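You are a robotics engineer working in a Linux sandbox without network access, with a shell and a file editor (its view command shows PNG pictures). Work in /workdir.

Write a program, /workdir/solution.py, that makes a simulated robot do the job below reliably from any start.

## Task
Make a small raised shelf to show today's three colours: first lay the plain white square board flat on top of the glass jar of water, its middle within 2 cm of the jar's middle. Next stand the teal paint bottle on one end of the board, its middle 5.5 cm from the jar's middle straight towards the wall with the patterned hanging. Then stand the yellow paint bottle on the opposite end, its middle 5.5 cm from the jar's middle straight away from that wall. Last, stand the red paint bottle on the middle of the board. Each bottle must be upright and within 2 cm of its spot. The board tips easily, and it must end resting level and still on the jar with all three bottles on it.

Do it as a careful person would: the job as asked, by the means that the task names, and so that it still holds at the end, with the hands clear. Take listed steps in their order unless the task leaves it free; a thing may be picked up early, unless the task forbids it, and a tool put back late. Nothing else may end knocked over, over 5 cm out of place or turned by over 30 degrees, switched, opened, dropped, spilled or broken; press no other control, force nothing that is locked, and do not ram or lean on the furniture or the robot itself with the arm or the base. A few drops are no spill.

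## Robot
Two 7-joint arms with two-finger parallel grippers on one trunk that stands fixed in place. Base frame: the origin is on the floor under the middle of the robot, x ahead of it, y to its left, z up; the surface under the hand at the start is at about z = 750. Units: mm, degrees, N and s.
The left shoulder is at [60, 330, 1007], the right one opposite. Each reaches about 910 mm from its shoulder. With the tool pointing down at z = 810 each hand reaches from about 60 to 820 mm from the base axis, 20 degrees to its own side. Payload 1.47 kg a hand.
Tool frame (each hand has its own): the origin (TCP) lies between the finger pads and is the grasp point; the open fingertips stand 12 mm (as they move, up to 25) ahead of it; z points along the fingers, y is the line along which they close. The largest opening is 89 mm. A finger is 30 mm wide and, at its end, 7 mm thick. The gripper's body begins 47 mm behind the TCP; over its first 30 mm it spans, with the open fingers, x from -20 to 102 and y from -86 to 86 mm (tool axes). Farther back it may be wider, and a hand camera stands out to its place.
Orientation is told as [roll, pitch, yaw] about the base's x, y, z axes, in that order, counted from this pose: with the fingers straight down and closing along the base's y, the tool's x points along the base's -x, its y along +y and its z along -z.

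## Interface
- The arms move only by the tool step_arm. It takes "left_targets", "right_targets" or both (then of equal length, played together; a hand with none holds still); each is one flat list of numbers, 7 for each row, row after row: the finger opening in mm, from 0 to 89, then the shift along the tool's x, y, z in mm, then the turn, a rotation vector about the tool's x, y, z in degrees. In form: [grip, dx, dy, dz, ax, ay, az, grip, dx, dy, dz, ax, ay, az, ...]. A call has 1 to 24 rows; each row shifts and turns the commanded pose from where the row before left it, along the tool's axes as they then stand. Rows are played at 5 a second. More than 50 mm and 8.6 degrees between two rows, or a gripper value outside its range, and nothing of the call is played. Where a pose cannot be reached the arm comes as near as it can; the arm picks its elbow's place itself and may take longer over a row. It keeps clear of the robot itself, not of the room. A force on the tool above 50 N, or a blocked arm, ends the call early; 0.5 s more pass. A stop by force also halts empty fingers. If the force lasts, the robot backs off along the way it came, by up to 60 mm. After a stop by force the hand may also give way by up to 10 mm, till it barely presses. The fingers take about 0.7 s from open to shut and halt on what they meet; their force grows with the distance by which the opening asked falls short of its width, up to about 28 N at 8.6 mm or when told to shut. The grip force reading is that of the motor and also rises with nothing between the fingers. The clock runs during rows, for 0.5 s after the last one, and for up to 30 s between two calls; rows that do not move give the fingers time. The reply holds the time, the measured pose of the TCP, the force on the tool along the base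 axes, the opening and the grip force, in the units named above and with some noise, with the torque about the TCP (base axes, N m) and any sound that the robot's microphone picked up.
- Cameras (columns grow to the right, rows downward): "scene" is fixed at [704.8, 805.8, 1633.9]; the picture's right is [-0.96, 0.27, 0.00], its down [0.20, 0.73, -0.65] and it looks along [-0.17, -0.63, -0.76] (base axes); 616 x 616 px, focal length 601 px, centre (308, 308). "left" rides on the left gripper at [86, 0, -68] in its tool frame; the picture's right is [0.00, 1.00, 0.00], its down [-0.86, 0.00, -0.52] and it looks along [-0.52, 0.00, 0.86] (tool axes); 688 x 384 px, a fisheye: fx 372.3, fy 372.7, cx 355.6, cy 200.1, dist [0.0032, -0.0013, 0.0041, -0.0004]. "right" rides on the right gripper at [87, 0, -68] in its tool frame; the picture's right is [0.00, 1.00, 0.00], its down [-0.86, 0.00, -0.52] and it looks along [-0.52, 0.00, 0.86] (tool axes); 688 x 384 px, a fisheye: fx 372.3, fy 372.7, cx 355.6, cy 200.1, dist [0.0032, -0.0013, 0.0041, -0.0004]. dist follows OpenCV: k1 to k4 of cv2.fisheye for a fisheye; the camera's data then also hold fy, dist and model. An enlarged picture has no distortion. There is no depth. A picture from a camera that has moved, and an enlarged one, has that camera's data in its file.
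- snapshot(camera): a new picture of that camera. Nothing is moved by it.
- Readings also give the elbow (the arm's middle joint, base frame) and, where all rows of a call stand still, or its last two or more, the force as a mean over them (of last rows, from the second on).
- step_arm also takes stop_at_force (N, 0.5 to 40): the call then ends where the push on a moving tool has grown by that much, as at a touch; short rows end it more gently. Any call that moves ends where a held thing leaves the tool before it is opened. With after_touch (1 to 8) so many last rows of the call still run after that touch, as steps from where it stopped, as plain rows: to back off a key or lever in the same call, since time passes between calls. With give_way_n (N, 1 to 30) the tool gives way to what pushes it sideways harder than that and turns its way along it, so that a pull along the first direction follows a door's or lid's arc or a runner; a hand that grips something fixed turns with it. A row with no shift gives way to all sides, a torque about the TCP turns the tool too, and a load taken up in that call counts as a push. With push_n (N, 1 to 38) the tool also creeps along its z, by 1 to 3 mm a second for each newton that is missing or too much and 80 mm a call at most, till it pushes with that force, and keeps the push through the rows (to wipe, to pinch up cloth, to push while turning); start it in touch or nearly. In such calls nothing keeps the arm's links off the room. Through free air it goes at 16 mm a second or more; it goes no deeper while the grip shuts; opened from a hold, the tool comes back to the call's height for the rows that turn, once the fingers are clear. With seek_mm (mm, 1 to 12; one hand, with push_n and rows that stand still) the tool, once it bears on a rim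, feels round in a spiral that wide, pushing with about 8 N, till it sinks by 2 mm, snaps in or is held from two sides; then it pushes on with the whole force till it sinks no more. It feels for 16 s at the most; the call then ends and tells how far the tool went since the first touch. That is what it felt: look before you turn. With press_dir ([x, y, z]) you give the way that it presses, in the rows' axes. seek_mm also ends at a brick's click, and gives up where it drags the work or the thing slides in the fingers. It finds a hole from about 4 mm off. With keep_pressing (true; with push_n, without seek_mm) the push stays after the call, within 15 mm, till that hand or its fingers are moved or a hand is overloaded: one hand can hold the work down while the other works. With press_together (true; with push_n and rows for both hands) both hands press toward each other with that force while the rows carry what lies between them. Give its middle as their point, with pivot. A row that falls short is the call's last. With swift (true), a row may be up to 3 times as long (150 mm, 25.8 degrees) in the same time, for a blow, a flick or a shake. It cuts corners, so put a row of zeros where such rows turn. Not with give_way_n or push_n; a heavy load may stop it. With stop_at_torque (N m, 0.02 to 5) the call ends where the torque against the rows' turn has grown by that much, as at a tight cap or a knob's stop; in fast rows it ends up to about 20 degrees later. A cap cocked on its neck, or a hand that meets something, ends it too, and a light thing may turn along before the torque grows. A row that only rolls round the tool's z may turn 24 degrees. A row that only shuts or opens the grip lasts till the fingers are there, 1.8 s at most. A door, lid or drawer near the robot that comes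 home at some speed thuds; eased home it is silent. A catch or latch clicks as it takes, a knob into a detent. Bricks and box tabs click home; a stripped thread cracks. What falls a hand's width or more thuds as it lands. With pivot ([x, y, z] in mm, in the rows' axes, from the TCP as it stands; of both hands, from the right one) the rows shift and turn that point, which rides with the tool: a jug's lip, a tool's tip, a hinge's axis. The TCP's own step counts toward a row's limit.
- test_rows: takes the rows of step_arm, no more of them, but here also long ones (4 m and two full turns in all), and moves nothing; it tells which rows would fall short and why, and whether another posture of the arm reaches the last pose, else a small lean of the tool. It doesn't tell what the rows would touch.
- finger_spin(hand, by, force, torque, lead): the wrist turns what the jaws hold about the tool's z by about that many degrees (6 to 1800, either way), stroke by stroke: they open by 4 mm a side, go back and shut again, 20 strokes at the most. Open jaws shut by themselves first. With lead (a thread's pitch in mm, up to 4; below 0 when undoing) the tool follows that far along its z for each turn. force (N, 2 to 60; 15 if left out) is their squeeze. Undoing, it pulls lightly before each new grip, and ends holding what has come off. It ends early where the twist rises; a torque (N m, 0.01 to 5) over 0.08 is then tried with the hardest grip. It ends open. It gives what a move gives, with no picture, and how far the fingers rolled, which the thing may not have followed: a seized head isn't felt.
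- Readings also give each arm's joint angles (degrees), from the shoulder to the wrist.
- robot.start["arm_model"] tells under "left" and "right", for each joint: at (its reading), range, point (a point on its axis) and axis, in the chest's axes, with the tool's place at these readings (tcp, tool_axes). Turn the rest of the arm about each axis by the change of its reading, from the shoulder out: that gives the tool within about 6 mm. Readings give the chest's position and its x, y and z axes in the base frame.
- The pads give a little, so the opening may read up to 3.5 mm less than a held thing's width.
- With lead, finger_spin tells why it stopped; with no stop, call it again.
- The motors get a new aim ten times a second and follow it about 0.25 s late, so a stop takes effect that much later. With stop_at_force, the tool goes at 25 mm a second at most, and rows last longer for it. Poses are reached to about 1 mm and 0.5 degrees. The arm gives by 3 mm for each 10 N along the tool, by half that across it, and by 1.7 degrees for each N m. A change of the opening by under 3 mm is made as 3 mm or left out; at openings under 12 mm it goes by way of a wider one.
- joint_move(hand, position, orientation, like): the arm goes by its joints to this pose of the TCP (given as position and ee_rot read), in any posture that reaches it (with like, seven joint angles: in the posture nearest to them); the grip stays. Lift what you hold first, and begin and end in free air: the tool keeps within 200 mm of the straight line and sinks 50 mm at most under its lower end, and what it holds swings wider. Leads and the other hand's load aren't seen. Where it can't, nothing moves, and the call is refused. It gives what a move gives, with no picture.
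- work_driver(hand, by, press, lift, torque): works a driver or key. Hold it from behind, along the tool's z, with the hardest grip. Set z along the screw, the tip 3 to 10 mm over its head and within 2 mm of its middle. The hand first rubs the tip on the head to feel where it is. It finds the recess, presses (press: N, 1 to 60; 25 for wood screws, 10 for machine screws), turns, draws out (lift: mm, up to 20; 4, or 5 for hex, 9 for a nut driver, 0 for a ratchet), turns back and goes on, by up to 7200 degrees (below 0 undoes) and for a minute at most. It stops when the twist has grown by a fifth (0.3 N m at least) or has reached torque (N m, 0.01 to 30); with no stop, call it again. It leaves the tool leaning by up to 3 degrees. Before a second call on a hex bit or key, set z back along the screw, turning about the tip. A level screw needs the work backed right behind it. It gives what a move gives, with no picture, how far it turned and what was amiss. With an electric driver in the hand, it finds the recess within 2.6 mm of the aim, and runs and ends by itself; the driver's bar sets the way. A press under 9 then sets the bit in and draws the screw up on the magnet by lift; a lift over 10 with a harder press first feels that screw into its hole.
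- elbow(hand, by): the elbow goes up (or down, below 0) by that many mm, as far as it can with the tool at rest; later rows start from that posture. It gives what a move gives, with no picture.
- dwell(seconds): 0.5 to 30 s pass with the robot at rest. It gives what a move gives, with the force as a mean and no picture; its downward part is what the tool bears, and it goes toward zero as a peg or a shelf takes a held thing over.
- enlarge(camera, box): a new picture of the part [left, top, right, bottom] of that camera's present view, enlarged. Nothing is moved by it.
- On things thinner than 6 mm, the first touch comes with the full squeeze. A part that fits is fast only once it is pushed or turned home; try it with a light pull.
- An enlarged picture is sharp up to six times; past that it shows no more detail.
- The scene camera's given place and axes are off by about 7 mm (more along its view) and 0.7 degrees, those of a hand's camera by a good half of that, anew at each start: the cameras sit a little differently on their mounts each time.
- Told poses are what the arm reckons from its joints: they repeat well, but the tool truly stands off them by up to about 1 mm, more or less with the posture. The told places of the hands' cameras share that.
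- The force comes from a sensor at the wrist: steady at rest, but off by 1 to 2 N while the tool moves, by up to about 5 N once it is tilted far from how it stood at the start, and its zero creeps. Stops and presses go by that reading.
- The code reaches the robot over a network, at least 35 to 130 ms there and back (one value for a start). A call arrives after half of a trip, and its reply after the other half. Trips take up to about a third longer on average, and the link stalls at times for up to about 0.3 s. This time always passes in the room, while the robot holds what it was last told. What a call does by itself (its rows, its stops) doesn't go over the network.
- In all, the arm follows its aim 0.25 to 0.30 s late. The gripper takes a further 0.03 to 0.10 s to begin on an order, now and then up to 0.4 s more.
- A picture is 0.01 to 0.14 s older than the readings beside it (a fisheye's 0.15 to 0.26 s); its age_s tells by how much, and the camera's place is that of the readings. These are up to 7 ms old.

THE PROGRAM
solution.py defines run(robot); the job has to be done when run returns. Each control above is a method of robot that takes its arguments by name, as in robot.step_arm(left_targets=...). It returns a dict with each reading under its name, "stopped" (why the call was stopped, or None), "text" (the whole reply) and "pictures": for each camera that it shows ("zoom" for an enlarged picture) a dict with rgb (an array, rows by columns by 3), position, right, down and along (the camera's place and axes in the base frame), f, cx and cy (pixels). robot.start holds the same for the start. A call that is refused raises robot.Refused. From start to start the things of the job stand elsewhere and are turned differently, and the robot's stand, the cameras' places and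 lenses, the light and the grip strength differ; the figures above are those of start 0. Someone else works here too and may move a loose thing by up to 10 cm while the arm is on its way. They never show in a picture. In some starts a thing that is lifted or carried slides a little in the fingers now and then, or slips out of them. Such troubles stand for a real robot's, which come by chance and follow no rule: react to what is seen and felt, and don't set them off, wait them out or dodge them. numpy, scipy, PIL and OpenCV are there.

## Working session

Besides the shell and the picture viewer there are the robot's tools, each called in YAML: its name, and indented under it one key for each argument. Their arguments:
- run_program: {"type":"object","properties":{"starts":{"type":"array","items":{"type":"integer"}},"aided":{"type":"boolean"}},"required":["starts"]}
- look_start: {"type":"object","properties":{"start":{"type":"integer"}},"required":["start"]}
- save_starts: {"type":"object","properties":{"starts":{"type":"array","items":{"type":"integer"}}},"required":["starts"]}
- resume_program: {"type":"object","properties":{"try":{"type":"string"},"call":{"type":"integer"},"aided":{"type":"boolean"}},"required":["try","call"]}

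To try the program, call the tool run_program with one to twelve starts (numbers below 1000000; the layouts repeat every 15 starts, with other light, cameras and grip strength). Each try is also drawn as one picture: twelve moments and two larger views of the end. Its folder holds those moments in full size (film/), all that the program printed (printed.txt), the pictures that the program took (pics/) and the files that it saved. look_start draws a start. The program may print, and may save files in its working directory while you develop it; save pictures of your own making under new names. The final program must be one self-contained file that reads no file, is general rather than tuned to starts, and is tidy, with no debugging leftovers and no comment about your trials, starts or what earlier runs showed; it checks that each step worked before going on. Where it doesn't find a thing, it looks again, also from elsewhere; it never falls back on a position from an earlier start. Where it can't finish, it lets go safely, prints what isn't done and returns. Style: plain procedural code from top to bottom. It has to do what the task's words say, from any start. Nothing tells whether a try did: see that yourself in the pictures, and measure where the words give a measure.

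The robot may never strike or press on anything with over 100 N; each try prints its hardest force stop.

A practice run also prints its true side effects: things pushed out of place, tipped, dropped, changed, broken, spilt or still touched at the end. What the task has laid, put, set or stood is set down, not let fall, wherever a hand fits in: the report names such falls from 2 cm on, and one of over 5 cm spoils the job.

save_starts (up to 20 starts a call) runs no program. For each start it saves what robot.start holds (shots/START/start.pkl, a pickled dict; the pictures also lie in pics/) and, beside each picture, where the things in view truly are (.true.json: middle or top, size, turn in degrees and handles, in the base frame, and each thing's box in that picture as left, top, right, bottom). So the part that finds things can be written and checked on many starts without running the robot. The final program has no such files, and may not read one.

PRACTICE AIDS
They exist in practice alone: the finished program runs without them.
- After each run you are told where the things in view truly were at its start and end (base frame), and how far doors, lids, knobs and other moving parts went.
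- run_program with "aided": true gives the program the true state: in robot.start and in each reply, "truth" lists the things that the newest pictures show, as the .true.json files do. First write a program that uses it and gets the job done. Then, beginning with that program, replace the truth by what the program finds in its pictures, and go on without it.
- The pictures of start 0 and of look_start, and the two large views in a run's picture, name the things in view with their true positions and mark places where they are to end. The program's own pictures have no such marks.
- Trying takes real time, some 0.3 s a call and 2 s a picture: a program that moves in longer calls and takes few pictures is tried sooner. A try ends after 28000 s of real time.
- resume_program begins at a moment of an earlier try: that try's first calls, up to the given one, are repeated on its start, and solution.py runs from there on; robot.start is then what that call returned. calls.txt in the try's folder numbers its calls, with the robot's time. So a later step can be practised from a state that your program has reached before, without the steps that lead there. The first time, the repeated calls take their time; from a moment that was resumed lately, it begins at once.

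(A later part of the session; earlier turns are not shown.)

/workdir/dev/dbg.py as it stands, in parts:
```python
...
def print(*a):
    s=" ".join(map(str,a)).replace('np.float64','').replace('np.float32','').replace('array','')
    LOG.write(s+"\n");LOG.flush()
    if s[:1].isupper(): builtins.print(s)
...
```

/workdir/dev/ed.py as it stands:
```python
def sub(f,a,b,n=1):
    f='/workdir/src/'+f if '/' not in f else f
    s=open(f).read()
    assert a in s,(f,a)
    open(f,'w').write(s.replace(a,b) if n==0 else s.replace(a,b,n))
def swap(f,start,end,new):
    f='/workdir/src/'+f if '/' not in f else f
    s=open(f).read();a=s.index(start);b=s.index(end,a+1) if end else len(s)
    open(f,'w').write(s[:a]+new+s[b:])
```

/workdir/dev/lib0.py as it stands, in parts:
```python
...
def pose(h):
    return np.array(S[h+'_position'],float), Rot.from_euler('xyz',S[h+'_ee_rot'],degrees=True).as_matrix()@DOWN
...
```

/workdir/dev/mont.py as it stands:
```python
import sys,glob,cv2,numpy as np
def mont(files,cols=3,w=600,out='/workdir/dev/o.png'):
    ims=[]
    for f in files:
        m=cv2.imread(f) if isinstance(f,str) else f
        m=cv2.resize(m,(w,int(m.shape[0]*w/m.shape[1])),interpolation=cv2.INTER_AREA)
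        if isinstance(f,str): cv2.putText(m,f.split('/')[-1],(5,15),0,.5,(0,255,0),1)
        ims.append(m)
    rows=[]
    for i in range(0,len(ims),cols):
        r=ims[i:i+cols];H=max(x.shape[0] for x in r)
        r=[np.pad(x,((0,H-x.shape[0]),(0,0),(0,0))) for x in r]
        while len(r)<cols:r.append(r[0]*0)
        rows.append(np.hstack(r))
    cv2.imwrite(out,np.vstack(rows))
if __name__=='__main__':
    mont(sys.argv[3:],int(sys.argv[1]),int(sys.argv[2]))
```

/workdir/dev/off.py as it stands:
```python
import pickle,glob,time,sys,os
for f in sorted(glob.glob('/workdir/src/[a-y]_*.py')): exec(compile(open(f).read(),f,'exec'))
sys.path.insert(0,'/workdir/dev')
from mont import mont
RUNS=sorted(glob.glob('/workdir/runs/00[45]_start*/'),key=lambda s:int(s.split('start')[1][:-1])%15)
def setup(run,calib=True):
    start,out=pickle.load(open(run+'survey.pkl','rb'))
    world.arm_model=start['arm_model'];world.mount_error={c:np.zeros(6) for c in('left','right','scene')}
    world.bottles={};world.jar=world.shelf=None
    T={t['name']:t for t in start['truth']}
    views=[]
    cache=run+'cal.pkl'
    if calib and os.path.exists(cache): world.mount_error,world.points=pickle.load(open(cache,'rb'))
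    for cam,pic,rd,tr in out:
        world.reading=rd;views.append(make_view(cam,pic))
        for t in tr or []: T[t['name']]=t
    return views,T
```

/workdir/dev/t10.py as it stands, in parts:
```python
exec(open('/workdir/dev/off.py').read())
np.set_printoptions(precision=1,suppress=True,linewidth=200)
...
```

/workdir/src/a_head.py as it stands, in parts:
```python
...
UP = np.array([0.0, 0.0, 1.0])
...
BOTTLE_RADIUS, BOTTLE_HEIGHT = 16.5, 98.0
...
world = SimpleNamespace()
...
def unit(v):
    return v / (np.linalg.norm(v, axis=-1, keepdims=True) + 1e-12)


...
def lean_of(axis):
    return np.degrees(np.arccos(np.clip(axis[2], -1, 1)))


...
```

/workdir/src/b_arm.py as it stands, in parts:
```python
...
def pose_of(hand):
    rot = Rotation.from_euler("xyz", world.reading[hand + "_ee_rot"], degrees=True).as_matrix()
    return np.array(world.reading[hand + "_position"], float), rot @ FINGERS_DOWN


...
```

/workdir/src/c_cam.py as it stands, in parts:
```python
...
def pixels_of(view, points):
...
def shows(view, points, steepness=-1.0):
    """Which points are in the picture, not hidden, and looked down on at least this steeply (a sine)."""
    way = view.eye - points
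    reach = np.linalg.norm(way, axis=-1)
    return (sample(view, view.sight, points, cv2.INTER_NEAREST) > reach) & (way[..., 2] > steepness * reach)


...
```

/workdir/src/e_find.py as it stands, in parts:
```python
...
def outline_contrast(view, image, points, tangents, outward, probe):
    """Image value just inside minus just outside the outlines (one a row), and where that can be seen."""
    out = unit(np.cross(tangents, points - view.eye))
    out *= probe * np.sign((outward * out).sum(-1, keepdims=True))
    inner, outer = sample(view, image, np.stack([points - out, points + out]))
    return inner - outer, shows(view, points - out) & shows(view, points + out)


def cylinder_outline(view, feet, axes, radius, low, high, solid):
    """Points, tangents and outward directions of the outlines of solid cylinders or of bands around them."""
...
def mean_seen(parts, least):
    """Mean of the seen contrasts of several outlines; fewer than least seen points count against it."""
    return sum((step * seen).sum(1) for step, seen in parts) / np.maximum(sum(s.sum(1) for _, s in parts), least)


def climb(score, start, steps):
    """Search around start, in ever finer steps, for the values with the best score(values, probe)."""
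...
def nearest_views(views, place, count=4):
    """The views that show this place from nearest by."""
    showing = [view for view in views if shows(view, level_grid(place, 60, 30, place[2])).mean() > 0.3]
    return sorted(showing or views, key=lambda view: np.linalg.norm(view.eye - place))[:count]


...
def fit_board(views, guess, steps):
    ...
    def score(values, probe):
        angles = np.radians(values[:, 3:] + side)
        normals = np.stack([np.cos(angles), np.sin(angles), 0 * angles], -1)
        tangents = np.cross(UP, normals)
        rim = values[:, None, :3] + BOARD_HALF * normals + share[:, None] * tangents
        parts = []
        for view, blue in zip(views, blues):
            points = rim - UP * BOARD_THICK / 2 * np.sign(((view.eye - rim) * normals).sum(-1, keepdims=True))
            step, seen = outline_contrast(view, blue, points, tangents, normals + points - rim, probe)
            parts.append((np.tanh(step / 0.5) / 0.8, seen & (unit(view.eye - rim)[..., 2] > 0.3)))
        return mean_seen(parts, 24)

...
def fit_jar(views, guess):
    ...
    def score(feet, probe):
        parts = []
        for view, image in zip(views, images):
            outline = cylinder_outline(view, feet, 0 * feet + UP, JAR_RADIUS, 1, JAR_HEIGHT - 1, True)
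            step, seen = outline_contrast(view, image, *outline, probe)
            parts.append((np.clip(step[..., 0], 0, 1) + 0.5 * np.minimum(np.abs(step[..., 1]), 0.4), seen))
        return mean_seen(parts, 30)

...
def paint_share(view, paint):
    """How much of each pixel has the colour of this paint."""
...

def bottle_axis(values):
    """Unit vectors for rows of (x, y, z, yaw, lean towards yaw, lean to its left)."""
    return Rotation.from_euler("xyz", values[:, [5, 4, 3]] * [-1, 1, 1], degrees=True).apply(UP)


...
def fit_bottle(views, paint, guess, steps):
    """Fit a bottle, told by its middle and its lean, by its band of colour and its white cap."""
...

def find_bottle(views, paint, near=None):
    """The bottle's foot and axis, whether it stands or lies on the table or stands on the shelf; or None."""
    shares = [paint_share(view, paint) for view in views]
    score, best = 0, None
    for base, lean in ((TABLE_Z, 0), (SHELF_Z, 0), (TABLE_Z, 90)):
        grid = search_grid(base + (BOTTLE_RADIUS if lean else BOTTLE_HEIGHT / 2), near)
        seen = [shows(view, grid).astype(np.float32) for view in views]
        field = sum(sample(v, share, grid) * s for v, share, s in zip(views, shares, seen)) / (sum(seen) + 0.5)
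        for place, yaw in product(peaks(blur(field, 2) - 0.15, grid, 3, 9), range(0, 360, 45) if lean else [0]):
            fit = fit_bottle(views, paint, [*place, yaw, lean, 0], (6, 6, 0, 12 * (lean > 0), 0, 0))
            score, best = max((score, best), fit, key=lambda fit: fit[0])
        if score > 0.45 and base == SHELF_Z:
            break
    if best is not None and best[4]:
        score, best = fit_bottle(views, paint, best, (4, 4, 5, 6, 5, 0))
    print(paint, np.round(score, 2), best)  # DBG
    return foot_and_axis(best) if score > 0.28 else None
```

```bash
cd /workdir && sed -n '/== teal/,$p' runs/008_start1/log.txt | grep -v '^   plan' | cut -c1-220; echo; sed -n '/== teal/,$p' runs/008_start8/log.txt | grep -v '^   plan' | cut -c1-200; tail -n 22 runs/008_start1/calls.txt | tr '\n' ';'; ls runs/008_start1/pics | grep png | tail -8
```

```text
== teal 164.0
enter right 0 0 [ 28.  40. -22.  80. -28.  43.  74.] tries 0 1
  views 6 call 94 t 175.6 real 178 ['scene', 'right']
teal 0.46 [ 819.  -294.4  799.     0.     0.     0. ]
   err board [0.8 0.1 0. ] -0 t0 jar [ 0.9 -0.9] t [ 0.  -0.4  0. ] y [ 1.5 -0.4  0. ] r [ 2.1 -0.5  0. ]
grip 28.7 184.8
enter left 54 1.25 [-29.  23.  16. 103.  72.  67. -43.] tries 0 1
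   truth board [639.0, 102.0, 844.0] -> [560.0, 151.0, 798.0] tilt 39 call 102
   truth teal [819.0, -294.0, 793.0] -> [681.0, 72.0, 870.0] tilt 1 call 102
  views 7 call 104 t 195.2 real 195 ['scene', 'left', 'right']
held teal 0.68 [  3.4   7.5 -38.9] [ 4.   0.8 -0.1]
   err teal [0.6 2.1 2.1] lean 3.8 true 1
Trying again: the teal bottle did not come to stand.
Giving up: the teal bottle did not come to stand.
Not done: teal, yellow, red.

== teal 208.5
enter right 0 0 [  8.  41.   7.  82. -75.  50. 106.] tries 0 1
  views 8 call 113 t 221.9 real 223 ['scene', 'right']
teal 0.46 [ 837.  -331.6  799.     0.     0.     0. ]
   err board [-0.7 -2.7  0. ] -1 t0 jar [-0.6 -2.9] t [ 0.  -2.6  0. ] y [ 0.9 -4.2  0. ] r [ 1.6 -3.2  0. ]
grip 30.0 230.7
enter left 54 1.55 [ 90. -34. -86. 132.  58.  35. -39.] tries 0 3
   truth teal [837.0, -329.0, 793.0] -> [570.0, -11.0, 913.0] tilt 1 call 121
  views 9 call 123 t 241.7 real 238 ['scene', 'left', 'right']
held teal 0.54 [-0.6 -3.2 -0.2] [-1.2  2.4 -0.1]
   err teal [ 0.5 -2.6 -0.5] lean 2.6 true 1
  felt -0.6 [0.5, -0.1, 0.8]
   truth teal [570.0, -11.0, 913.0] -> [570.0, -9.0, 889.0] tilt 0 call 129
  views 10 call 131 t 253.2 real 249 ['scene', 'left', 'right']
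shelf 0.9 [-0.6  0.9  0.   0.5]
   err board [-1.3 -1.8  0. ] -0 t0 jar [-0.6 -2.9] y [ 0.9 -4.2  0. ] r [ 1.6 -3.2  0. ] t [ 0.4 -4.   0. ]
teal 0.48 [569.5 -10.6 895.    0.    0.    0. ]
   err board [-1.3 -1.8  0. ] -0 t0 jar [-0.6 -2.9] y [ 0.9 -4.2  0. ] r [ 1.6 -3.2  0. ] t [-0.5 -1.6  0. ]
== yellow 259.4
enter right 0 0 [ -5.  38.   3.  83. -32.  23.  42.] tries 0 1
  views 11 call 139 t 269.4 real 263 ['scene', 'right']
yellow 0.28 [ 868.4 -397.1  799.     0.     0.     0. ]
   err board [-1.3 -1.8  0. ] -0 t0 jar [-0.6 -2.9] y [-0.6 -5.1  0. ] r [ 1.6 -3.2  0. ] t [-0.5 -1.6  0. ]
grip 28.8 278.9
enter left 54 1.19 [  8. -19. -17. 150.  79.  61. -50.] tries 0 1
   truth yellow [869.0, -392.0, 793.0] -> [463.0, -14.0, 1006.0] tilt 2 call 147
  views 12 call 149 t 290.7 real 280 ['scene', 'left', 'right']
held yellow 0.51 [-7.3 -1.6 -5.6] [ 4.  -3.8 -0.2]
   err yellow [-3.5 -4.4 -2.5] lean 5.1 true 2
   truth yellow [463.0, -14.0, 1006.0] -> [469.0, -8.0, 905.0] tilt 7 call 152
  views 13 call 154 t 298.9 real 289 ['scene', 'left', 'right']
held yellow 0.61 [-1.6 -2.1 -1. ] [ 1.4  1.4 -0. ]
   err yellow [-3.6 -5.6 -3.4] lean 2.2 true 7
  felt -1.9 [-0.3, -0.1, 0.7]
   truth yellow [469.0, -8.0, 905.0] -> [474.0, -9.0, 889.0] tilt 0 call 160
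  views 14 call 162 t 310.1 real 298 ['scene', 'left', 'right']
shelf 0.86 [0. 0. 0. 0.]
   err board [-1.3 -1.8  0. ] -0 t0 jar [-0.6 -2.9] r [ 1.6 -3.2  0. ] t [-0.5 -1.6  0. ] y [-8.6 -3.8  0. ]
yellow 0.38 [471.9 -12.  895.    0.    0.    0. ]
   err board [-1.3 -1.8  0. ] -0 t0 jar [-0.6 -2.9] r [ 1.6 -3.2  0. ] t [-0.5 -1.6  0. ] y [-2.1 -3.   0. ]
== red 317.3
enter right 0 0 [ 19.  42. -24.  69.  -8.  63.  70.] tries 0 1
  views 15 call 170 t 328.0 real 314 ['scene', 'right']
red 0.39 [ 763.  -400.3  799.     0.     0.     0. ]
   err board [-1.3 -1.8  0. ] -0 t0 jar [-0.6 -2.9] r [-2.  -7.3  0. ] t [-0.5 -1.6  0. ] y [-2.1 -3.   0. ]
grip 28.8 338.7
enter left 57 1.36 [ -0. -13.   5. 126.  38.  64.  88.] tries 0 1
   truth red [765.0, -393.0, 793.0] -> [503.0, -7.0, 1000.0] tilt 6 call 178
  views 16 call 180 t 350.2 real 335 ['scene', 'left', 'right']
held red 0.2 [ -3.9   9.2 -11.3] [ 3.1 -9.1 -0.8]
   err red [15.3 -3.9 -1.4] lean 9.8 true 6
   truth yellow [474.0, -9.0, 889.0] -> [469.0, -11.0, 889.0] tilt 0 call 183
   truth red [503.0, -7.0, 1000.0] -> [504.0, -7.0, 893.0] tilt 6 call 183
  views 17 call 185 t 358.8 real 347 ['scene', 'left', 'right']
held red 0.59 [-22.7   8.2  -7.8] [ 5.  -2.2 -0.3]
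   err red [-1.9  0.7  2. ] lean 5.5 true 6
  felt 2.2 [0.8, -0.1, 0.8]
   truth red [504.0, -7.0, 893.0] -> [521.0, -11.0, 889.0] tilt 0 call 191
  views 18 call 193 t 370.0 real 359 ['scene', 'left', 'right']
shelf 0.77 [0.6 0.  0.  0.5]
   err board [-0.7 -1.8  0. ] 0 t0 jar [-0.6 -2.9] t [-0.5 -1.6  0. ] y [ 2.9 -1.   0. ] r [-0.6 -1.9  0. ]
red 0.47 [519.5 -12.8 895.    0.    0.    0. ]
   err board [-0.7 -1.8  0. ] 0 t0 jar [-0.6 -2.9] t [-0.5 -1.6  0. ] y [ 2.9 -1.   0. ] r [-1.5 -1.8  0. ]
The shelf stands.
85 158.0 s snapshot;86 158.3 s snapshot;87 161.7 s joint_move;88 164.0 s joint_move;89 170.6 s step_arm;90 174.4 s joint_move;91 174.5 s test_rows;92 175.6 s dwell;93 175.7 s enlarge;94 176.0 s snapshot;95 182.3 s step_arm;96 184.8 s step_arm;97 187.0 s step_arm;98 187.3 s test_rows;99 191.6 s step_arm;100 194.1 s joint_move;101 195.2 s dwell;102 195.3 s enlarge;103 195.6 s snapshot;104 195.8 s snapshot;105 200.5 s step_arm;106 203.7 s step_arm;101_zoom.png
102_left.png
103_right.png
112_zoom.png
113_right.png
123_zoom.png
124_left.png
125_right.png
```

View /workdir/runs/008_start1/film.png

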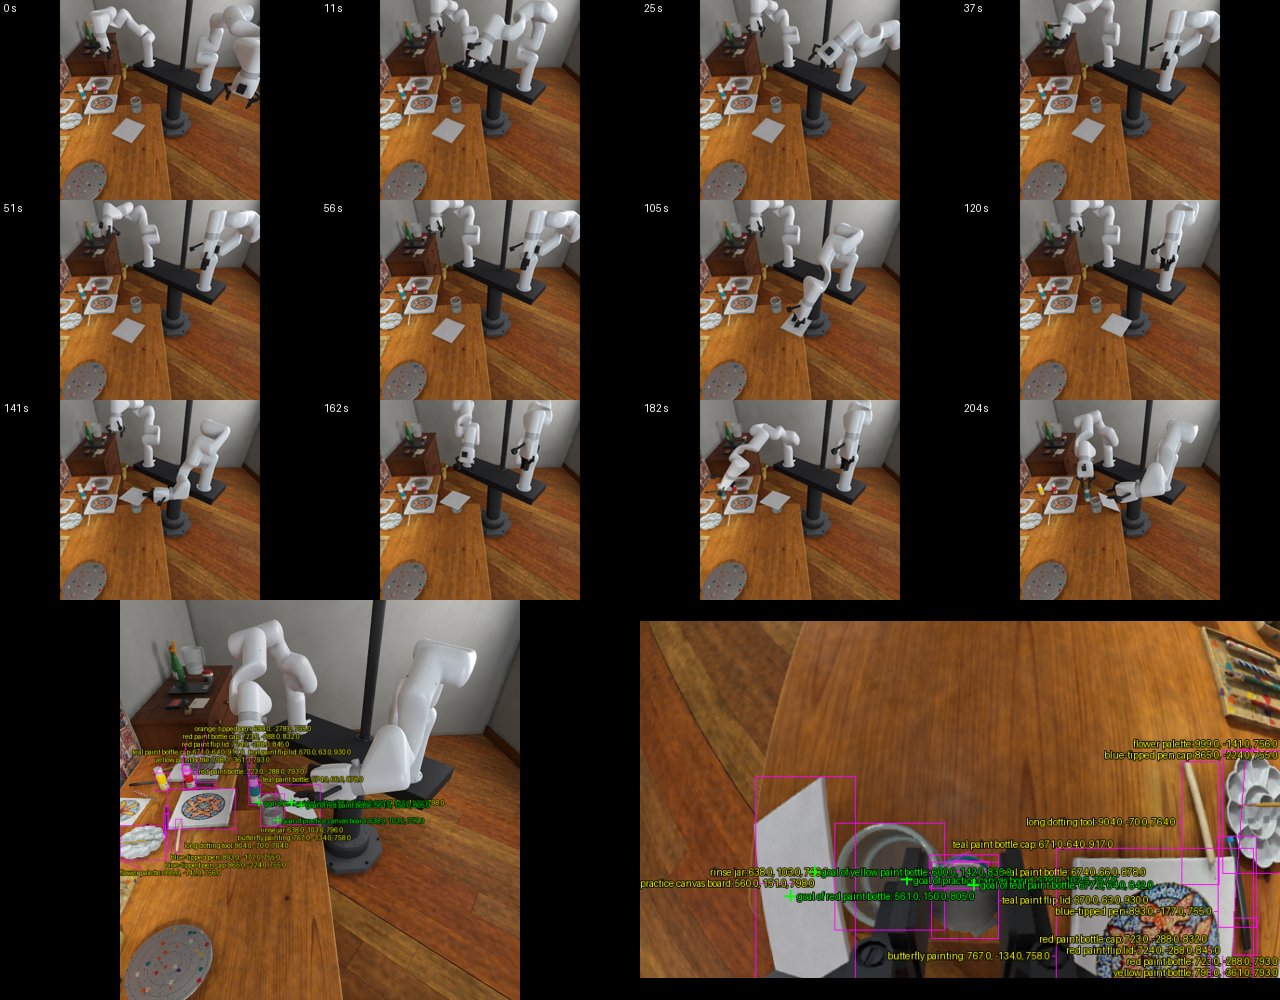

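```bash
cd /workdir && sed -n '/== teal/,$p' runs/008_start0/log.txt | grep -v '^   plan\|err board' | cut -c1-200; cat > dev/vw.py <<'E'
import zlib,pickle,sys,cv2,numpy as np,glob
sys.path.insert(0,'/workdir/dev')
from mont import mont
def load(run,n): return pickle.loads(zlib.decompress(open(f'/workdir/runs/{run}/v{int(n):02d}.pkz','rb').read()))
if __name__=='__main__':
    ims=[]
    for a in sys.argv[3:]:
        run,ns=a.split(':')
        for n in ns.split(','):
            vs,st,T=load(run,n);r=st['reading'];print(run,n,r['right_width'],r['right_grip_force'],r['left_width'],r['right_position'],r['right_ee_rot'])
            for v in vs:
                im=v['rgb'][...,::-1].copy()
                if v['camera']=='scene':
                    h=im.shape[0];im=im[int(h*.1):int(h*.1+h*384/688)]
                cv2.putText(im,f"{run} {n} {v['camera']}",(5,20),0,.7,(0,255,0),2);ims.append(im)
    mont(ims,int(sys.argv[1]),int(sys.argv[2]))
E
python3 dev/vw.py 3 620 008_start1:7 008_start8:12,13,16,17
```

```text
== teal 162.8
enter right 0 0 [ 35.  33. -31.  92. -27.  38.  75.] tries 0 1
  views 6 call 94 t 174.9 real 173 ['scene', 'right']
teal 0.45 [ 783.1 -330.5  799.     0.     0.     0. ]
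grip 29.2 184.3
enter left 0 1.4 [ 19.  17.   3. 132. -17. -38. -68.] tries 0 1
   truth teal [784.0, -330.0, 793.0] -> [836.0, -5.0, 912.0] tilt 2 call 102
  views 7 call 104 t 194.2 real 189 ['scene', 'left', 'right']
held teal 0.82 [-1.7 -1.5 -2. ] [-0.6  0.  -0. ]
   err teal [-2.7 -1.1 -0.5] lean 0.9 true 2
  felt 0.1 [0.4, 0.5, 0.0]
   truth teal [836.0, -5.0, 912.0] -> [838.0, -4.0, 889.0] tilt 0 call 110
  views 8 call 112 t 205.1 real 198 ['scene', 'left', 'right']
shelf 0.86 [0. 0. 0. 0.]
teal 0.47 [837.7  -4.8 895.    0.    0.    0. ]
== yellow 212.7
enter right 0 0 [ -18.   38.  -10.   85.   69.   68. -114.] tries 0 1
  views 9 call 120 t 224.4 real 214 ['scene', 'right']
yellow 0.58 [ 761.6 -397.5  799.     0.     0.     0. ]
grip 29.5 233.1
enter left 58 1.42 [ 19.  14. -29. 116.  98.  55. -46.] tries 0 1
   truth yellow [762.0, -397.0, 793.0] -> [762.0, 71.0, 1010.0] tilt 3 call 128
  views 10 call 130 t 245.2 real 233 ['scene', 'left', 'right']
held yellow 0.87 [-0.2 -2.2 -0.6] [ 0.2  2.2 -0. ]
   err yellow [-1.2 -2.6 -0.3] lean 2.4 true 3
   truth yellow [762.0, 71.0, 1010.0] -> [762.0, 71.0, 903.0] tilt 5 call 133
  views 11 call 135 t 253.3 real 244 ['scene', 'left', 'right']
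held yellow 0.9 [0.7 4.5 0.7] [-1.4 -3.  -0.1]
   err yellow [-1.2 -0.1  0.2] lean 3.5 true 5
  felt 0.9 [0.3, -0.1, 0.0]
   truth yellow [762.0, 71.0, 903.0] -> [761.0, 71.0, 889.0] tilt 0 call 141
  views 12 call 143 t 264.3 real 255 ['scene', 'left', 'right']
shelf 0.73 [ 0.  -0.6  0.   0. ]
yellow 0.4 [761.1  70.2 895.    0.    0.    0. ]
== red 272.2
enter right 0 0 [ 81.  51. -94. 135. 121.  57. -97.] tries 0 1
  views 13 call 151 t 282.0 real 271 ['scene', 'right']
red 0.55 [ 687.  -324.5  799.     0.     0.     0. ]
grip 27.7 290.6
enter left 54 1.45 [  5.  47. -25.  68.  91.  79. -32.] tries 0 1
   truth red [688.0, -324.0, 793.0] -> [800.0, 32.0, 1012.0] tilt 0 call 159
  views 14 call 161 t 301.1 real 290 ['scene', 'left', 'right']
held red 0.91 [-2.1  1.9 -0.9] [ 1.  -2.6 -0.1]
   err red [-1.9 -1.4 -1.4] lean 2.9 true 0
   truth red [800.0, 32.0, 1012.0] -> [801.0, 32.0, 903.0] tilt 2 call 164
  views 15 call 166 t 309.4 real 300 ['scene', 'left', 'right']
held red 0.91 [ 1.7 -2.8  0.1] [-2.   2.2 -0.1]
   err red [-1.4 -2.8 -0.9] lean 2.6 true 2
  felt 6.1 [0.1, -0.1, -1.3]
  felt -0.5 [-0.2, 0.2, -0.5]
   truth red [801.0, 32.0, 903.0] -> [801.0, 33.0, 889.0] tilt 0 call 173
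  views 16 call 175 t 321.4 real 310 ['scene', 'left', 'right']
shelf 0.71 [0. 0. 0. 0.]
red 0.48 [799.9  31.9 895.    0.    0.    0. ]
The shelf stands.
008_start1 7 26.7 28.0 24.1 [675.5, 66.0, 947.9] [0.5, 40.1, -132.2]
008_start8 12 28.4 28.2 88.8 [462.9, -14.3, 1046.4] [-0.1, 40.4, 115.2]
008_start8 13 28.4 28.6 88.8 [466.8, -5.9, 945.5] [-2.4, 44.9, 113.6]
008_start8 16 28.4 27.4 88.8 [520.2, -12.8, 1048.2] [-0.4, 24.8, 174.5]
008_start8 17 28.4 27.6 88.8 [521.5, -12.3, 941.0] [-0.4, 24.8, 174.5]
```

View /workdir/dev/o.png

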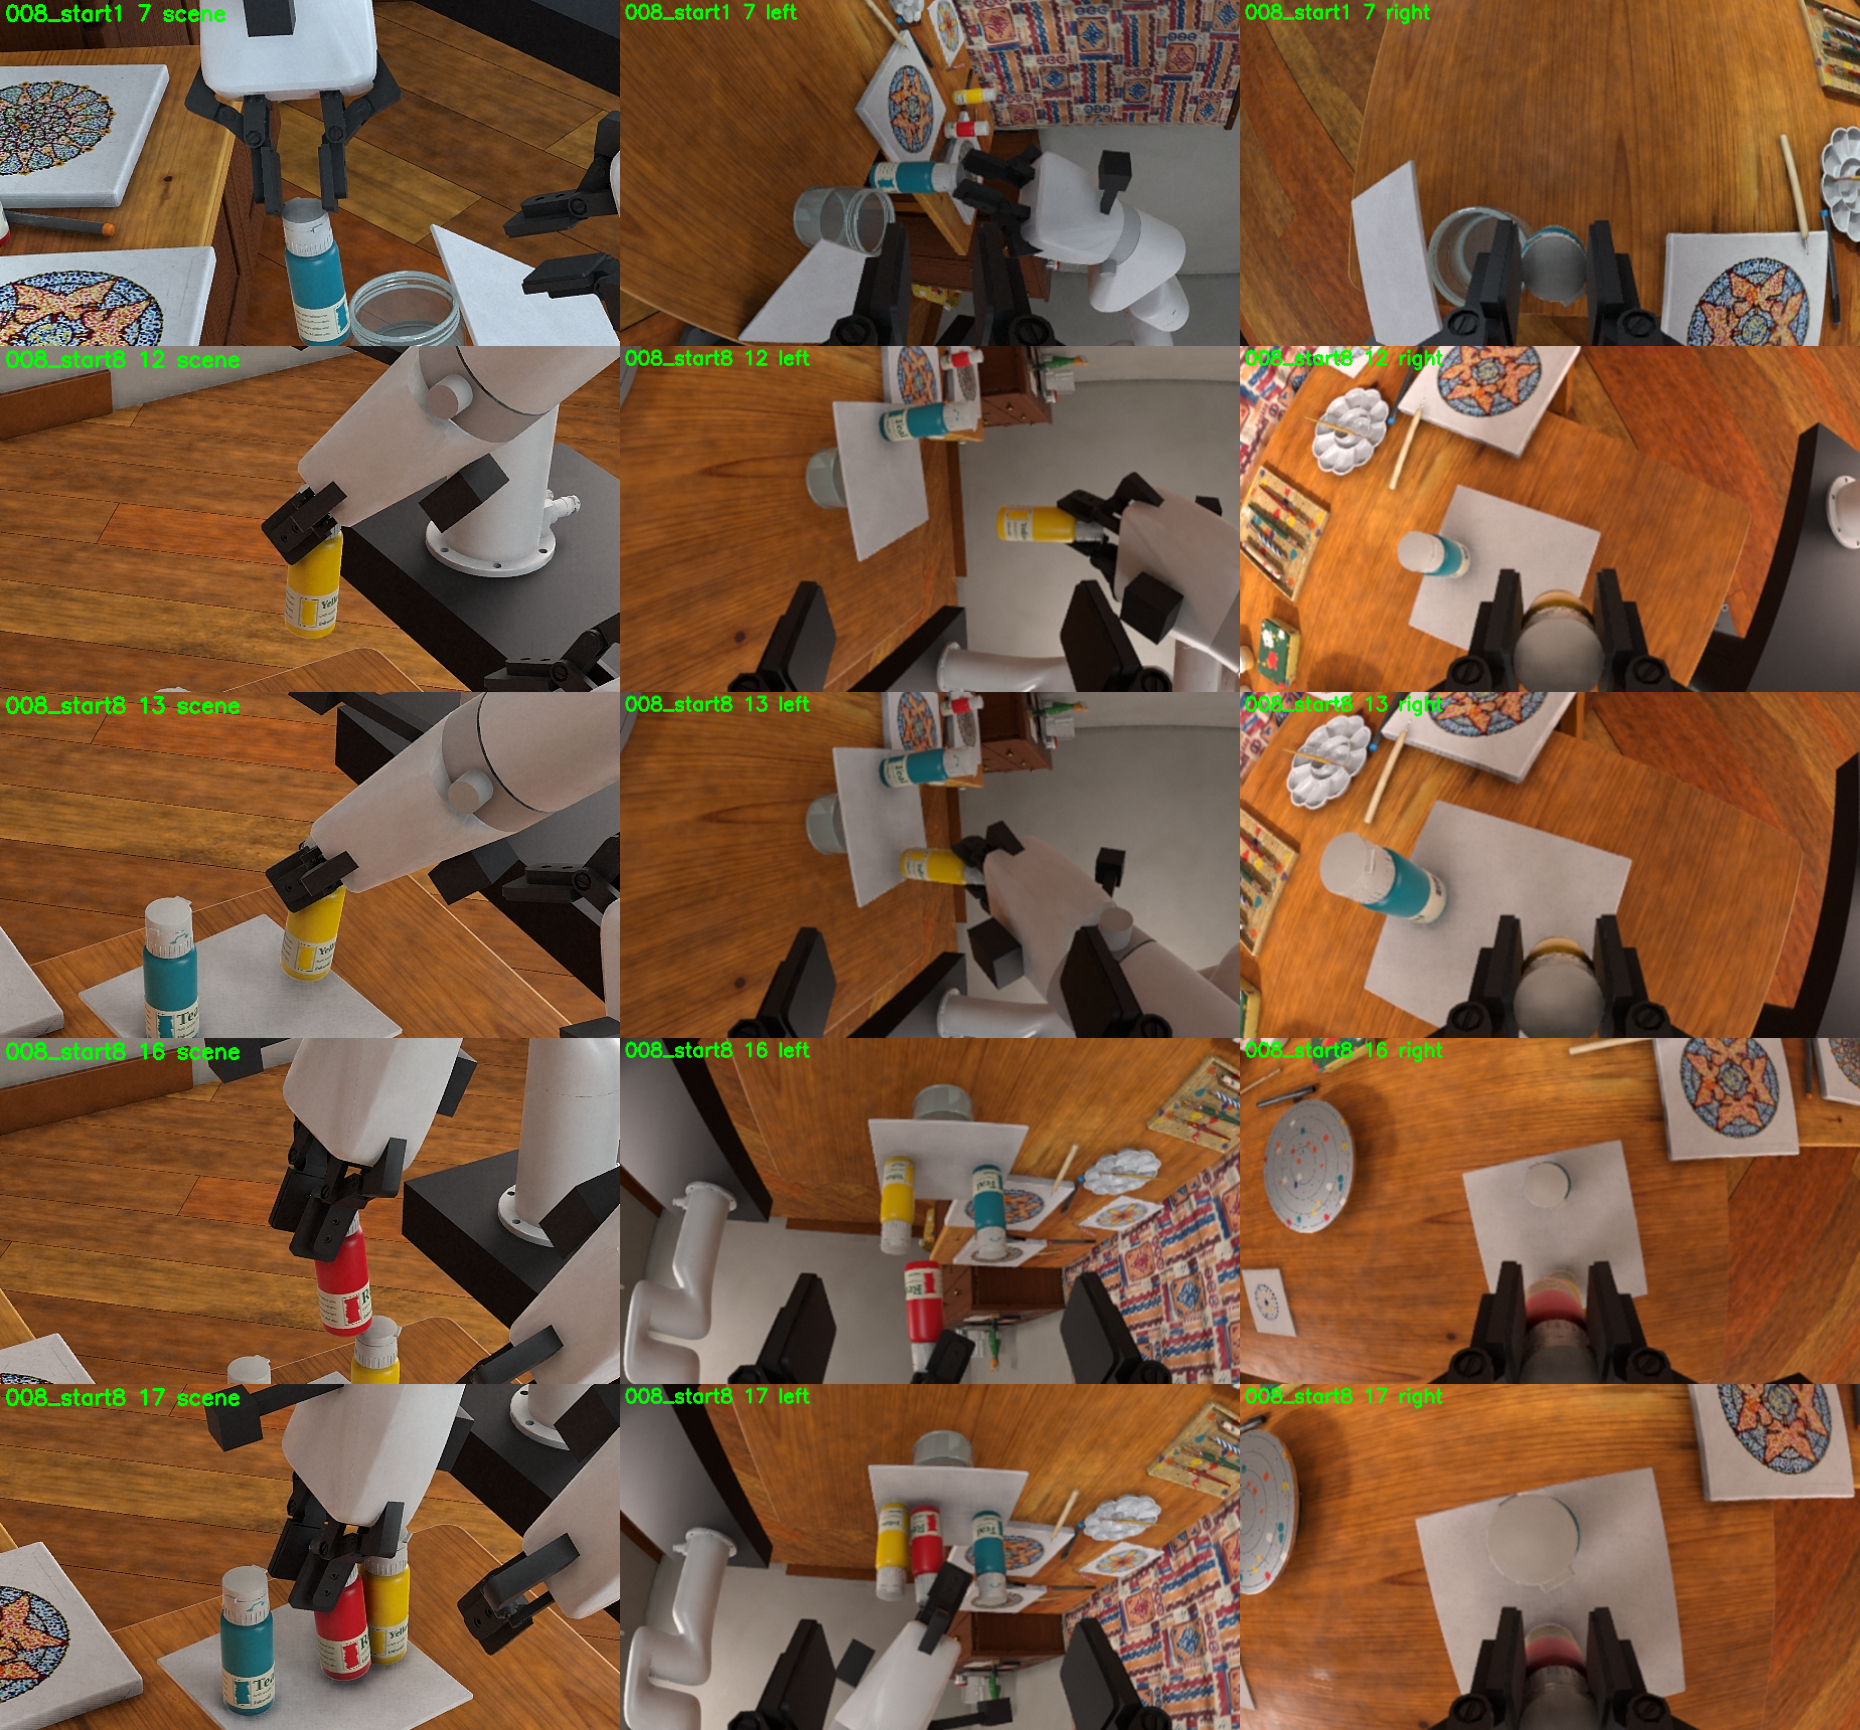

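```bash
cd /workdir && cat > dev/ov.py <<'E'
exec(open('/workdir/dev/off.py').read())
np.set_printoptions(precision=1,suppress=True,linewidth=200)
from vw import load
import builtins
def print(*a): pass
def getv(run,n):
    vs,st,T=load(run,n);vars(world).update(st)
    if world.held: world.held=SimpleNamespace(**world.held)
    out=[]
    for v in vs:
        v=SimpleNamespace(**v);v.rgb=v.rgb.astype(np.float32);v.sight=v.sight.astype(np.float32);v.whiteness=np.log(v.rgb.min(2)+15);v.shares={};out.append(v)
    return out,T
def true_bottle(T,p):
    c=np.array(T[p]['centre'],float);return c-43*UP
def crop(v,c,draw,half=90,paint=None):
    p=pixels_of(v,c[None])[0];r=int(half*v.focal[0]/np.linalg.norm(c-v.eye));k=240/r
    M=np.array([[k,0,240-k*p[0]],[0,k,240-k*p[1]]])
    src=v.rgb*np.where(v.sight>3000,1,.6)[...,None]
    im=cv2.warpAffine(src.astype(np.uint8),M,(480,480))[...,::-1].copy()
    if paint:
        sh=cv2.warpAffine(paint_share(v,paint),M,(480,480));cs,_=cv2.findContours((sh>.5).astype(np.uint8),cv2.RETR_LIST,cv2.CHAIN_APPROX_NONE);cv2.drawContours(im,cs,-1,(255,0,255),1)
    for (f,a),col in draw:
        for o in ((BOTTLE_RADIUS,35,72,False),(14,74,98,True),(BOTTLE_RADIUS,0,4,False)):
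            for q in pixels_of(v,cylinder_outline(v,f[None],a[None],*o)[0][0]): cv2.circle(im,tuple((M@[*q,1]).round().astype(int).tolist()),1,col,-1)
    cv2.putText(im,v.camera,(5,15),0,.5,(0,255,0),1)
    return im
E
cat > dev/t11.py <<'E'
exec(open('/workdir/dev/ov.py').read())
ims=[]
for run,n,p in (('008_start8',8,'teal'),('008_start8',11,'yellow'),('008_start8',15,'red'),('008_start0',6,'teal')):
    vs,T=getv(run,n);f=true_bottle(T,p)
    builtins.print(run,{k:v.round(2).tolist() for k,v in world.mount_error.items()})
    for v in vs:
        s,x=fit_bottle([v],p,[*f+49*UP,0,0,0],(6,6,0,0,0,0));builtins.print(p,v.camera,round(s,2),x[:3]-f-49*UP,v.eye-f)
        ims.append(crop(v,f+49*UP,[((f,UP),(0,255,0))],paint=p))
mont(ims,4,480)
E
OMP_NUM_THREADS=1 python3 dev/t11.py
```

```text
008_start8 {'left': [-3.21, 1.33, -4.62, -0.23, -0.05, 0.21], 'right': [1.92, 0.44, -6.62, 0.18, 0.1, 0.37], 'scene': [-1.34, 1.9, 10.51, 0.23, 0.14, -0.06]}
teal scene 0.59 [-0.9 -4.2  0. ] [  66.4 1013.7  769.7]
teal right 0.47 [ 0.6 -3.   0. ] [-52.2  47.6 277.5]
008_start8 {'left': [-3.21, 1.33, -4.62, -0.23, -0.05, 0.21], 'right': [1.92, 0.44, -6.62, 0.18, 0.1, 0.37], 'scene': [-1.34, 1.9, 10.51, 0.23, 0.14, -0.06]}
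yellow scene 0.61 [ 0.  -6.3  0. ] [  34.4 1076.7  769.7]
yellow right -0.06 [1.2 0.3 0. ] [-28.3   4.  305.6]
008_start8 {'left': [-3.21, 1.33, -4.62, -0.23, -0.05, 0.21], 'right': [1.92, 0.44, -6.62, 0.18, 0.1, 0.37], 'scene': [-1.34, 1.9, 10.51, 0.23, 0.14, -0.06]}
red scene 0.72 [-1.5 -5.4  0. ] [ 138.4 1077.7  769.7]
red right -0.02 [1.5 2.4 0. ] [  6.9 -18.6 307.2]
008_start0 {'left': [2.26, -2.8, -3.99, 0.2, -0.26, -0.29], 'right': [1.77, -2.45, -2.96, -0.12, 0.21, 0.54], 'scene': [1.95, 1.01, 4.68, 0.0, 0.42, -0.38]}
teal scene 0.86 [-1.5 -0.9  0. ] [ -81.7 1134.1  879.7]
teal right 0.06 [-0.3  0.   0. ] [-20.3  16.2 302.9]
```

View /workdir/dev/o.png

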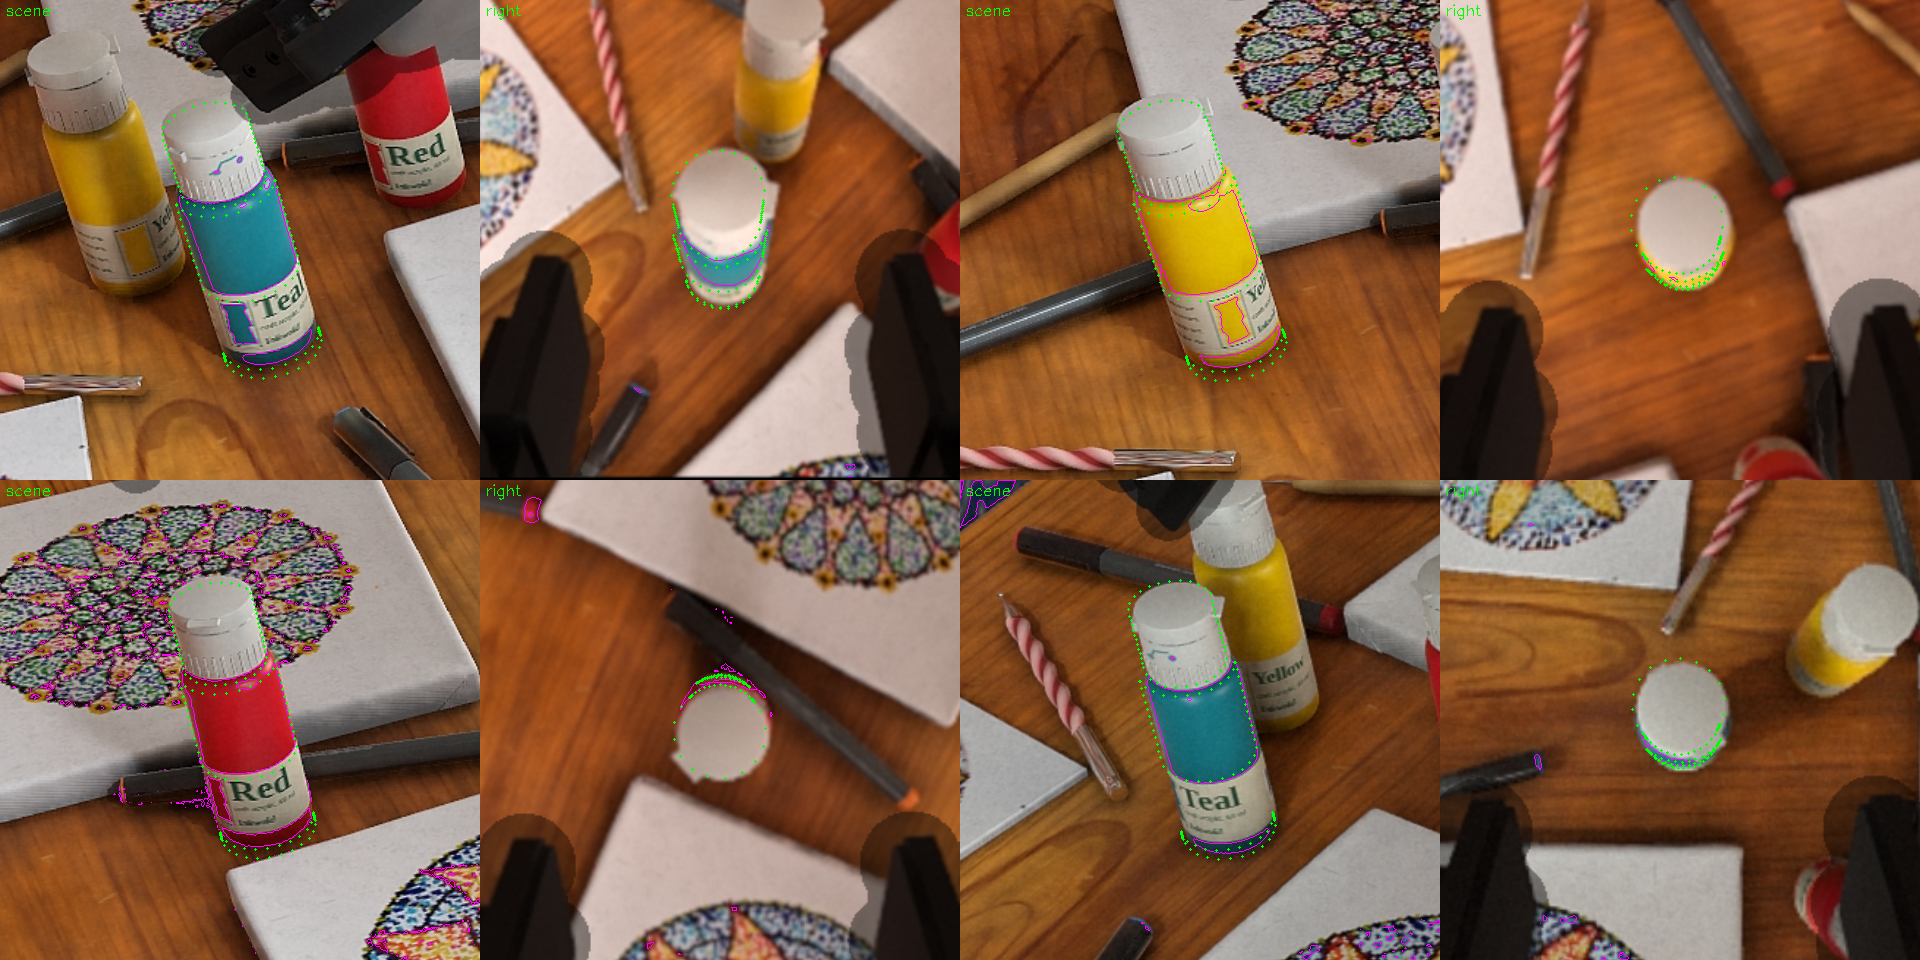

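```bash
cd /workdir && python3 - <<'E'
exec(open('/workdir/dev/ed.py').read())
f='e_find.py'
sub(f,'''"""Image value just inside minus just outside the outlines (one a row), and where that can be seen."""''','''"""Image value just inside minus just outside the outlines (one a row), and weights: 0 if hidden, less if far."""''')
sub(f,'''    return inner - outer, shows(view, points - out) & shows(view, points + out)''','''    weight = min(1, 450 / np.linalg.norm(points[0, 0] - view.eye))
    return inner - outer, weight * (shows(view, points - out) & shows(view, points + out))''')
sub(f,'''"""Mean of the seen contrasts of several outlines; fewer than least seen points count against it."""''','''"""Weighted mean of the contrasts of several outlines; less weight than least counts against it."""''')
sub(f,'seen & (unit(view.eye - rim)[..., 2] > 0.3)','seen * (unit(view.eye - rim)[..., 2] > 0.3)')
sub(f,'return mean_seen(parts, 24)','return mean_seen(parts, 14)')
sub(f,'return mean_seen(parts, 30)','return mean_seen(parts, 14)')
swap(f,'def bottle_axis','def find_bottle','''def bottle_match(views, paint, feet, axes, probe):
    """How well bottles at these places match the views: by their band of colour, and by their white cap and label."""
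    bands, whites = [], []
    for view in views:
        aslant = np.clip(4 * np.linalg.norm(np.cross(unit(view.eye - feet - 50 * axes), axes), axis=1) - 1, 0, 1)
        outline = cylinder_outline(view, feet, axes, BOTTLE_RADIUS, 35, 73, False)
        step, seen = outline_contrast(view, paint_share(view, paint), *outline, probe)
        bands.append((step, seen * aslant[:, None]))
        for shape, weight in (((13.5, 75, BOTTLE_HEIGHT, True), 1), ((BOTTLE_RADIUS, 5, 35, False), aslant[:, None])):
            step, seen = outline_contrast(view, view.whiteness, *cylinder_outline(view, feet, axes, *shape), probe)
            whites.append((np.clip(step, 0, 1), seen * weight))
    return mean_seen(bands, 12), mean_seen(whites, 12)


def bottle_score(views, paint, feet, axes, probe):
    band, white = bottle_match(views, paint, feet, axes, probe)
    return band * (0.5 + 0.7 * white)


def foot_and_axis(values):
    """Feet and axes of bottles told by (x, y, z of the middle, yaw, lean towards yaw)."""
    axes = Rotation.from_euler("yz", values[..., [4, 3]], degrees=True).apply(UP)
    return values[..., :3] - BOTTLE_HEIGHT / 2 * axes, axes


def fit_bottle(views, paint, guess, steps):
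    views = nearest_views(views, np.array(guess[:3]))
    return climb(lambda values, probe: bottle_score(views, paint, *foot_and_axis(values), probe), guess, steps)


def confirm_bottle(views, paint, foot, axis):
    """How far the bottle is from where it was thought to be, seen even from straight above; None if it is gone."""
    def score(shifts, probe):
        return sum(bottle_match(views, paint, foot + shifts, 0 * shifts + axis, probe))

    match, error = climb(score, np.zeros(3), (4, 4, 0))
    print('confirm', paint, round(match, 2), error)  # DBG
    return error if match > 0.5 and np.linalg.norm(error) < 9 else None


def fit_held_bottle(views, paint, pose):
    """The foot and the axis of a bottle between the pads, where it may have slid and swung; or None."""
    place, across = pose[0], pose[1][:, 1]
    upright = unit(UP - across[2] * across)

    def bottles(values):
        axes = Rotation.from_rotvec(np.outer(values[:, 2], across), degrees=True).apply(upright)
        return place + values[:, :1] * np.cross(across, axes) - values[:, 1:2] * axes + values[:, 3:] * across, axes

    def score(values, probe):
        return bottle_score(views, paint, *bottles(values), probe)

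    grid = np.array(list(product(range(-24, 25, 6), range(40, 130, 6), range(-32, 33, 8), [0])), float)
    fits = [climb(score, grid[k], (3, 3, 4, 2)) for k in np.argsort(-score(grid, 6))[:3]]
    match, values = max(fits, key=lambda fit: fit[0])
    print('in hand', paint, round(match, 2), values)  # DBG
    feet, axes = bottles(values[None] * [1, 1, 1, 0])
    return (feet[0], axes[0]) if match > 0.3 else None


''')
sub(f,'[*place, yaw, lean, 0], (6, 6, 0, 12 * (lean > 0), 0, 0)','[*place, yaw, lean], (6, 6, 0, 12 * (lean > 0), 0)')
sub(f,'(4, 4, 5, 6, 5, 0)','(4, 4, 5, 6, 5)')
E
cat > dev/t11.py <<'E'
exec(open('/workdir/dev/ov.py').read())
def print(*a): builtins.print(*a)
ims=[]
for run,n,p in (('008_start8',8,'teal'),('008_start8',11,'yellow'),('008_start8',15,'red'),('008_start0',6,'teal'),('008_start0',9,'yellow'),('008_start0',13,'red')):
    vs,T=getv(run,n);f=true_bottle(T,p)
    confirm_bottle(vs[1:],p,f+[3,-3,0],UP);confirm_bottle(vs[1:],p,f+[40,-40,0],UP);confirm_bottle(vs[1:],p,f+[-20,50,0],UP)
for run,n,p in [('008_start1',7,'teal')]+[('008_start8',n,p) for n,p in((9,'teal'),(12,'yellow'),(13,'yellow'),(16,'red'),(17,'red'))]+[('008_start0',n,p) for n,p in((7,'teal'),(10,'yellow'),(11,'yellow'),(14,'red'),(15,'red'))]:
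    vs,T=getv(run,n);t=time.time()
    r=fit_held_bottle(vs,p,pose_of('right'))
    if r is not None:
        builtins.print('    ',run,n,r[0]+43*r[1]-T[p]['centre'],round(lean_of(r[1]),1),T[p]['tilt'],round(time.time()-t,1))
        if n in (7,13,16,17): ims+=[crop(v,r[0]+49*r[1],[(r,(0,255,0))],paint=p) for v in vs]
mont(ims,6,320)
E
OMP_NUM_THREADS=1 python3 dev/t11.py
```

```text
confirm teal 1.19 [-2.6  0.6  0. ]
confirm teal 0.28 [-12.   18.8   0. ]
confirm teal 0.07 [ 1.  -3.4  0. ]
confirm yellow 0.98 [-4.6  1.   0. ]
confirm yellow 0.22 [-5.4  1.   0. ]
confirm yellow 0.1 [-15.4  -6.    0. ]
confirm red 0.94 [-5.   1.6  0. ]
confirm red 0.42 [ 6.  -9.8  0. ]
confirm red 0.38 [ -9.  -15.6   0. ]
confirm teal 0.9 [-8.8  5.   0. ]
confirm teal 0.36 [-2.   4.4  0. ]
confirm teal 0.51 [-3.6  4.6  0. ]
confirm yellow 1.06 [-4.  2.  0.]
confirm yellow 0.12 [-10.4   1.4   0. ]
confirm yellow 0.28 [-12.2  13.4   0. ]
confirm red 0.95 [-5.4  2.2  0. ]
confirm red 0.05 [13.2  0.6  0. ]
confirm red 0.22 [ 7. -1.  0.]
in hand teal 0.87 [ -9.8 119.    1.   -1. ]
     008_start1 7 [2.4 1.8 2. ] 1.1 1 1.4
in hand teal 0.82 [ 2.2 66.1  3.2  2. ]
     008_start8 9 [ 1.6 -1.2 -0.3] 3.2 1 1.4
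in hand yellow 0.51 [ 2.1 83.3  3.8  1.8]
     008_start8 12 [ 0.2 -0.8 -0. ] 3.8 2 1.2
in hand yellow 0.62 [ 2.  83.1  7.8  2.2]
     008_start8 13 [ 0.4 -0.6  0.6] 8.0 7 1.4
in hand red 0.56 [14.7 92.2 -5.2 -0.9]
     008_start8 16 [-1.8 -3.7  0.5] 5.2 6 1.6
in hand red 0.68 [13.5 92.6 -7.  -0.4]
     008_start8 17 [-1.8 -3.2  0.4] 7.0 6 1.2
in hand teal 0.85 [ 2.2 82.1  2.8  0.4]
     008_start0 7 [-1.1 -0.2 -0.7] 2.8 2 1.1
in hand yellow 0.9 [-0.3 80.5 -1.   1. ]
     008_start0 10 [-1.1 -1.3  0.1] 1.0 3 1.0
in hand yellow 0.84 [ 0.8 81.5  1.   1.5]
     008_start0 11 [-0.8 -0.8 -0.7] 2.6 5 1.5
in hand red 0.92 [ 1.2 99.1  0.   0.7]
     008_start0 14 [-2.3 -2.9 -2. ] 0.1 0 1.1
in hand red 0.78 [ 1.3 99.1 -1.2  0.7]
     008_start0 15 [-2.1 -3.2 -1.2] 2.7 2 1.3
```

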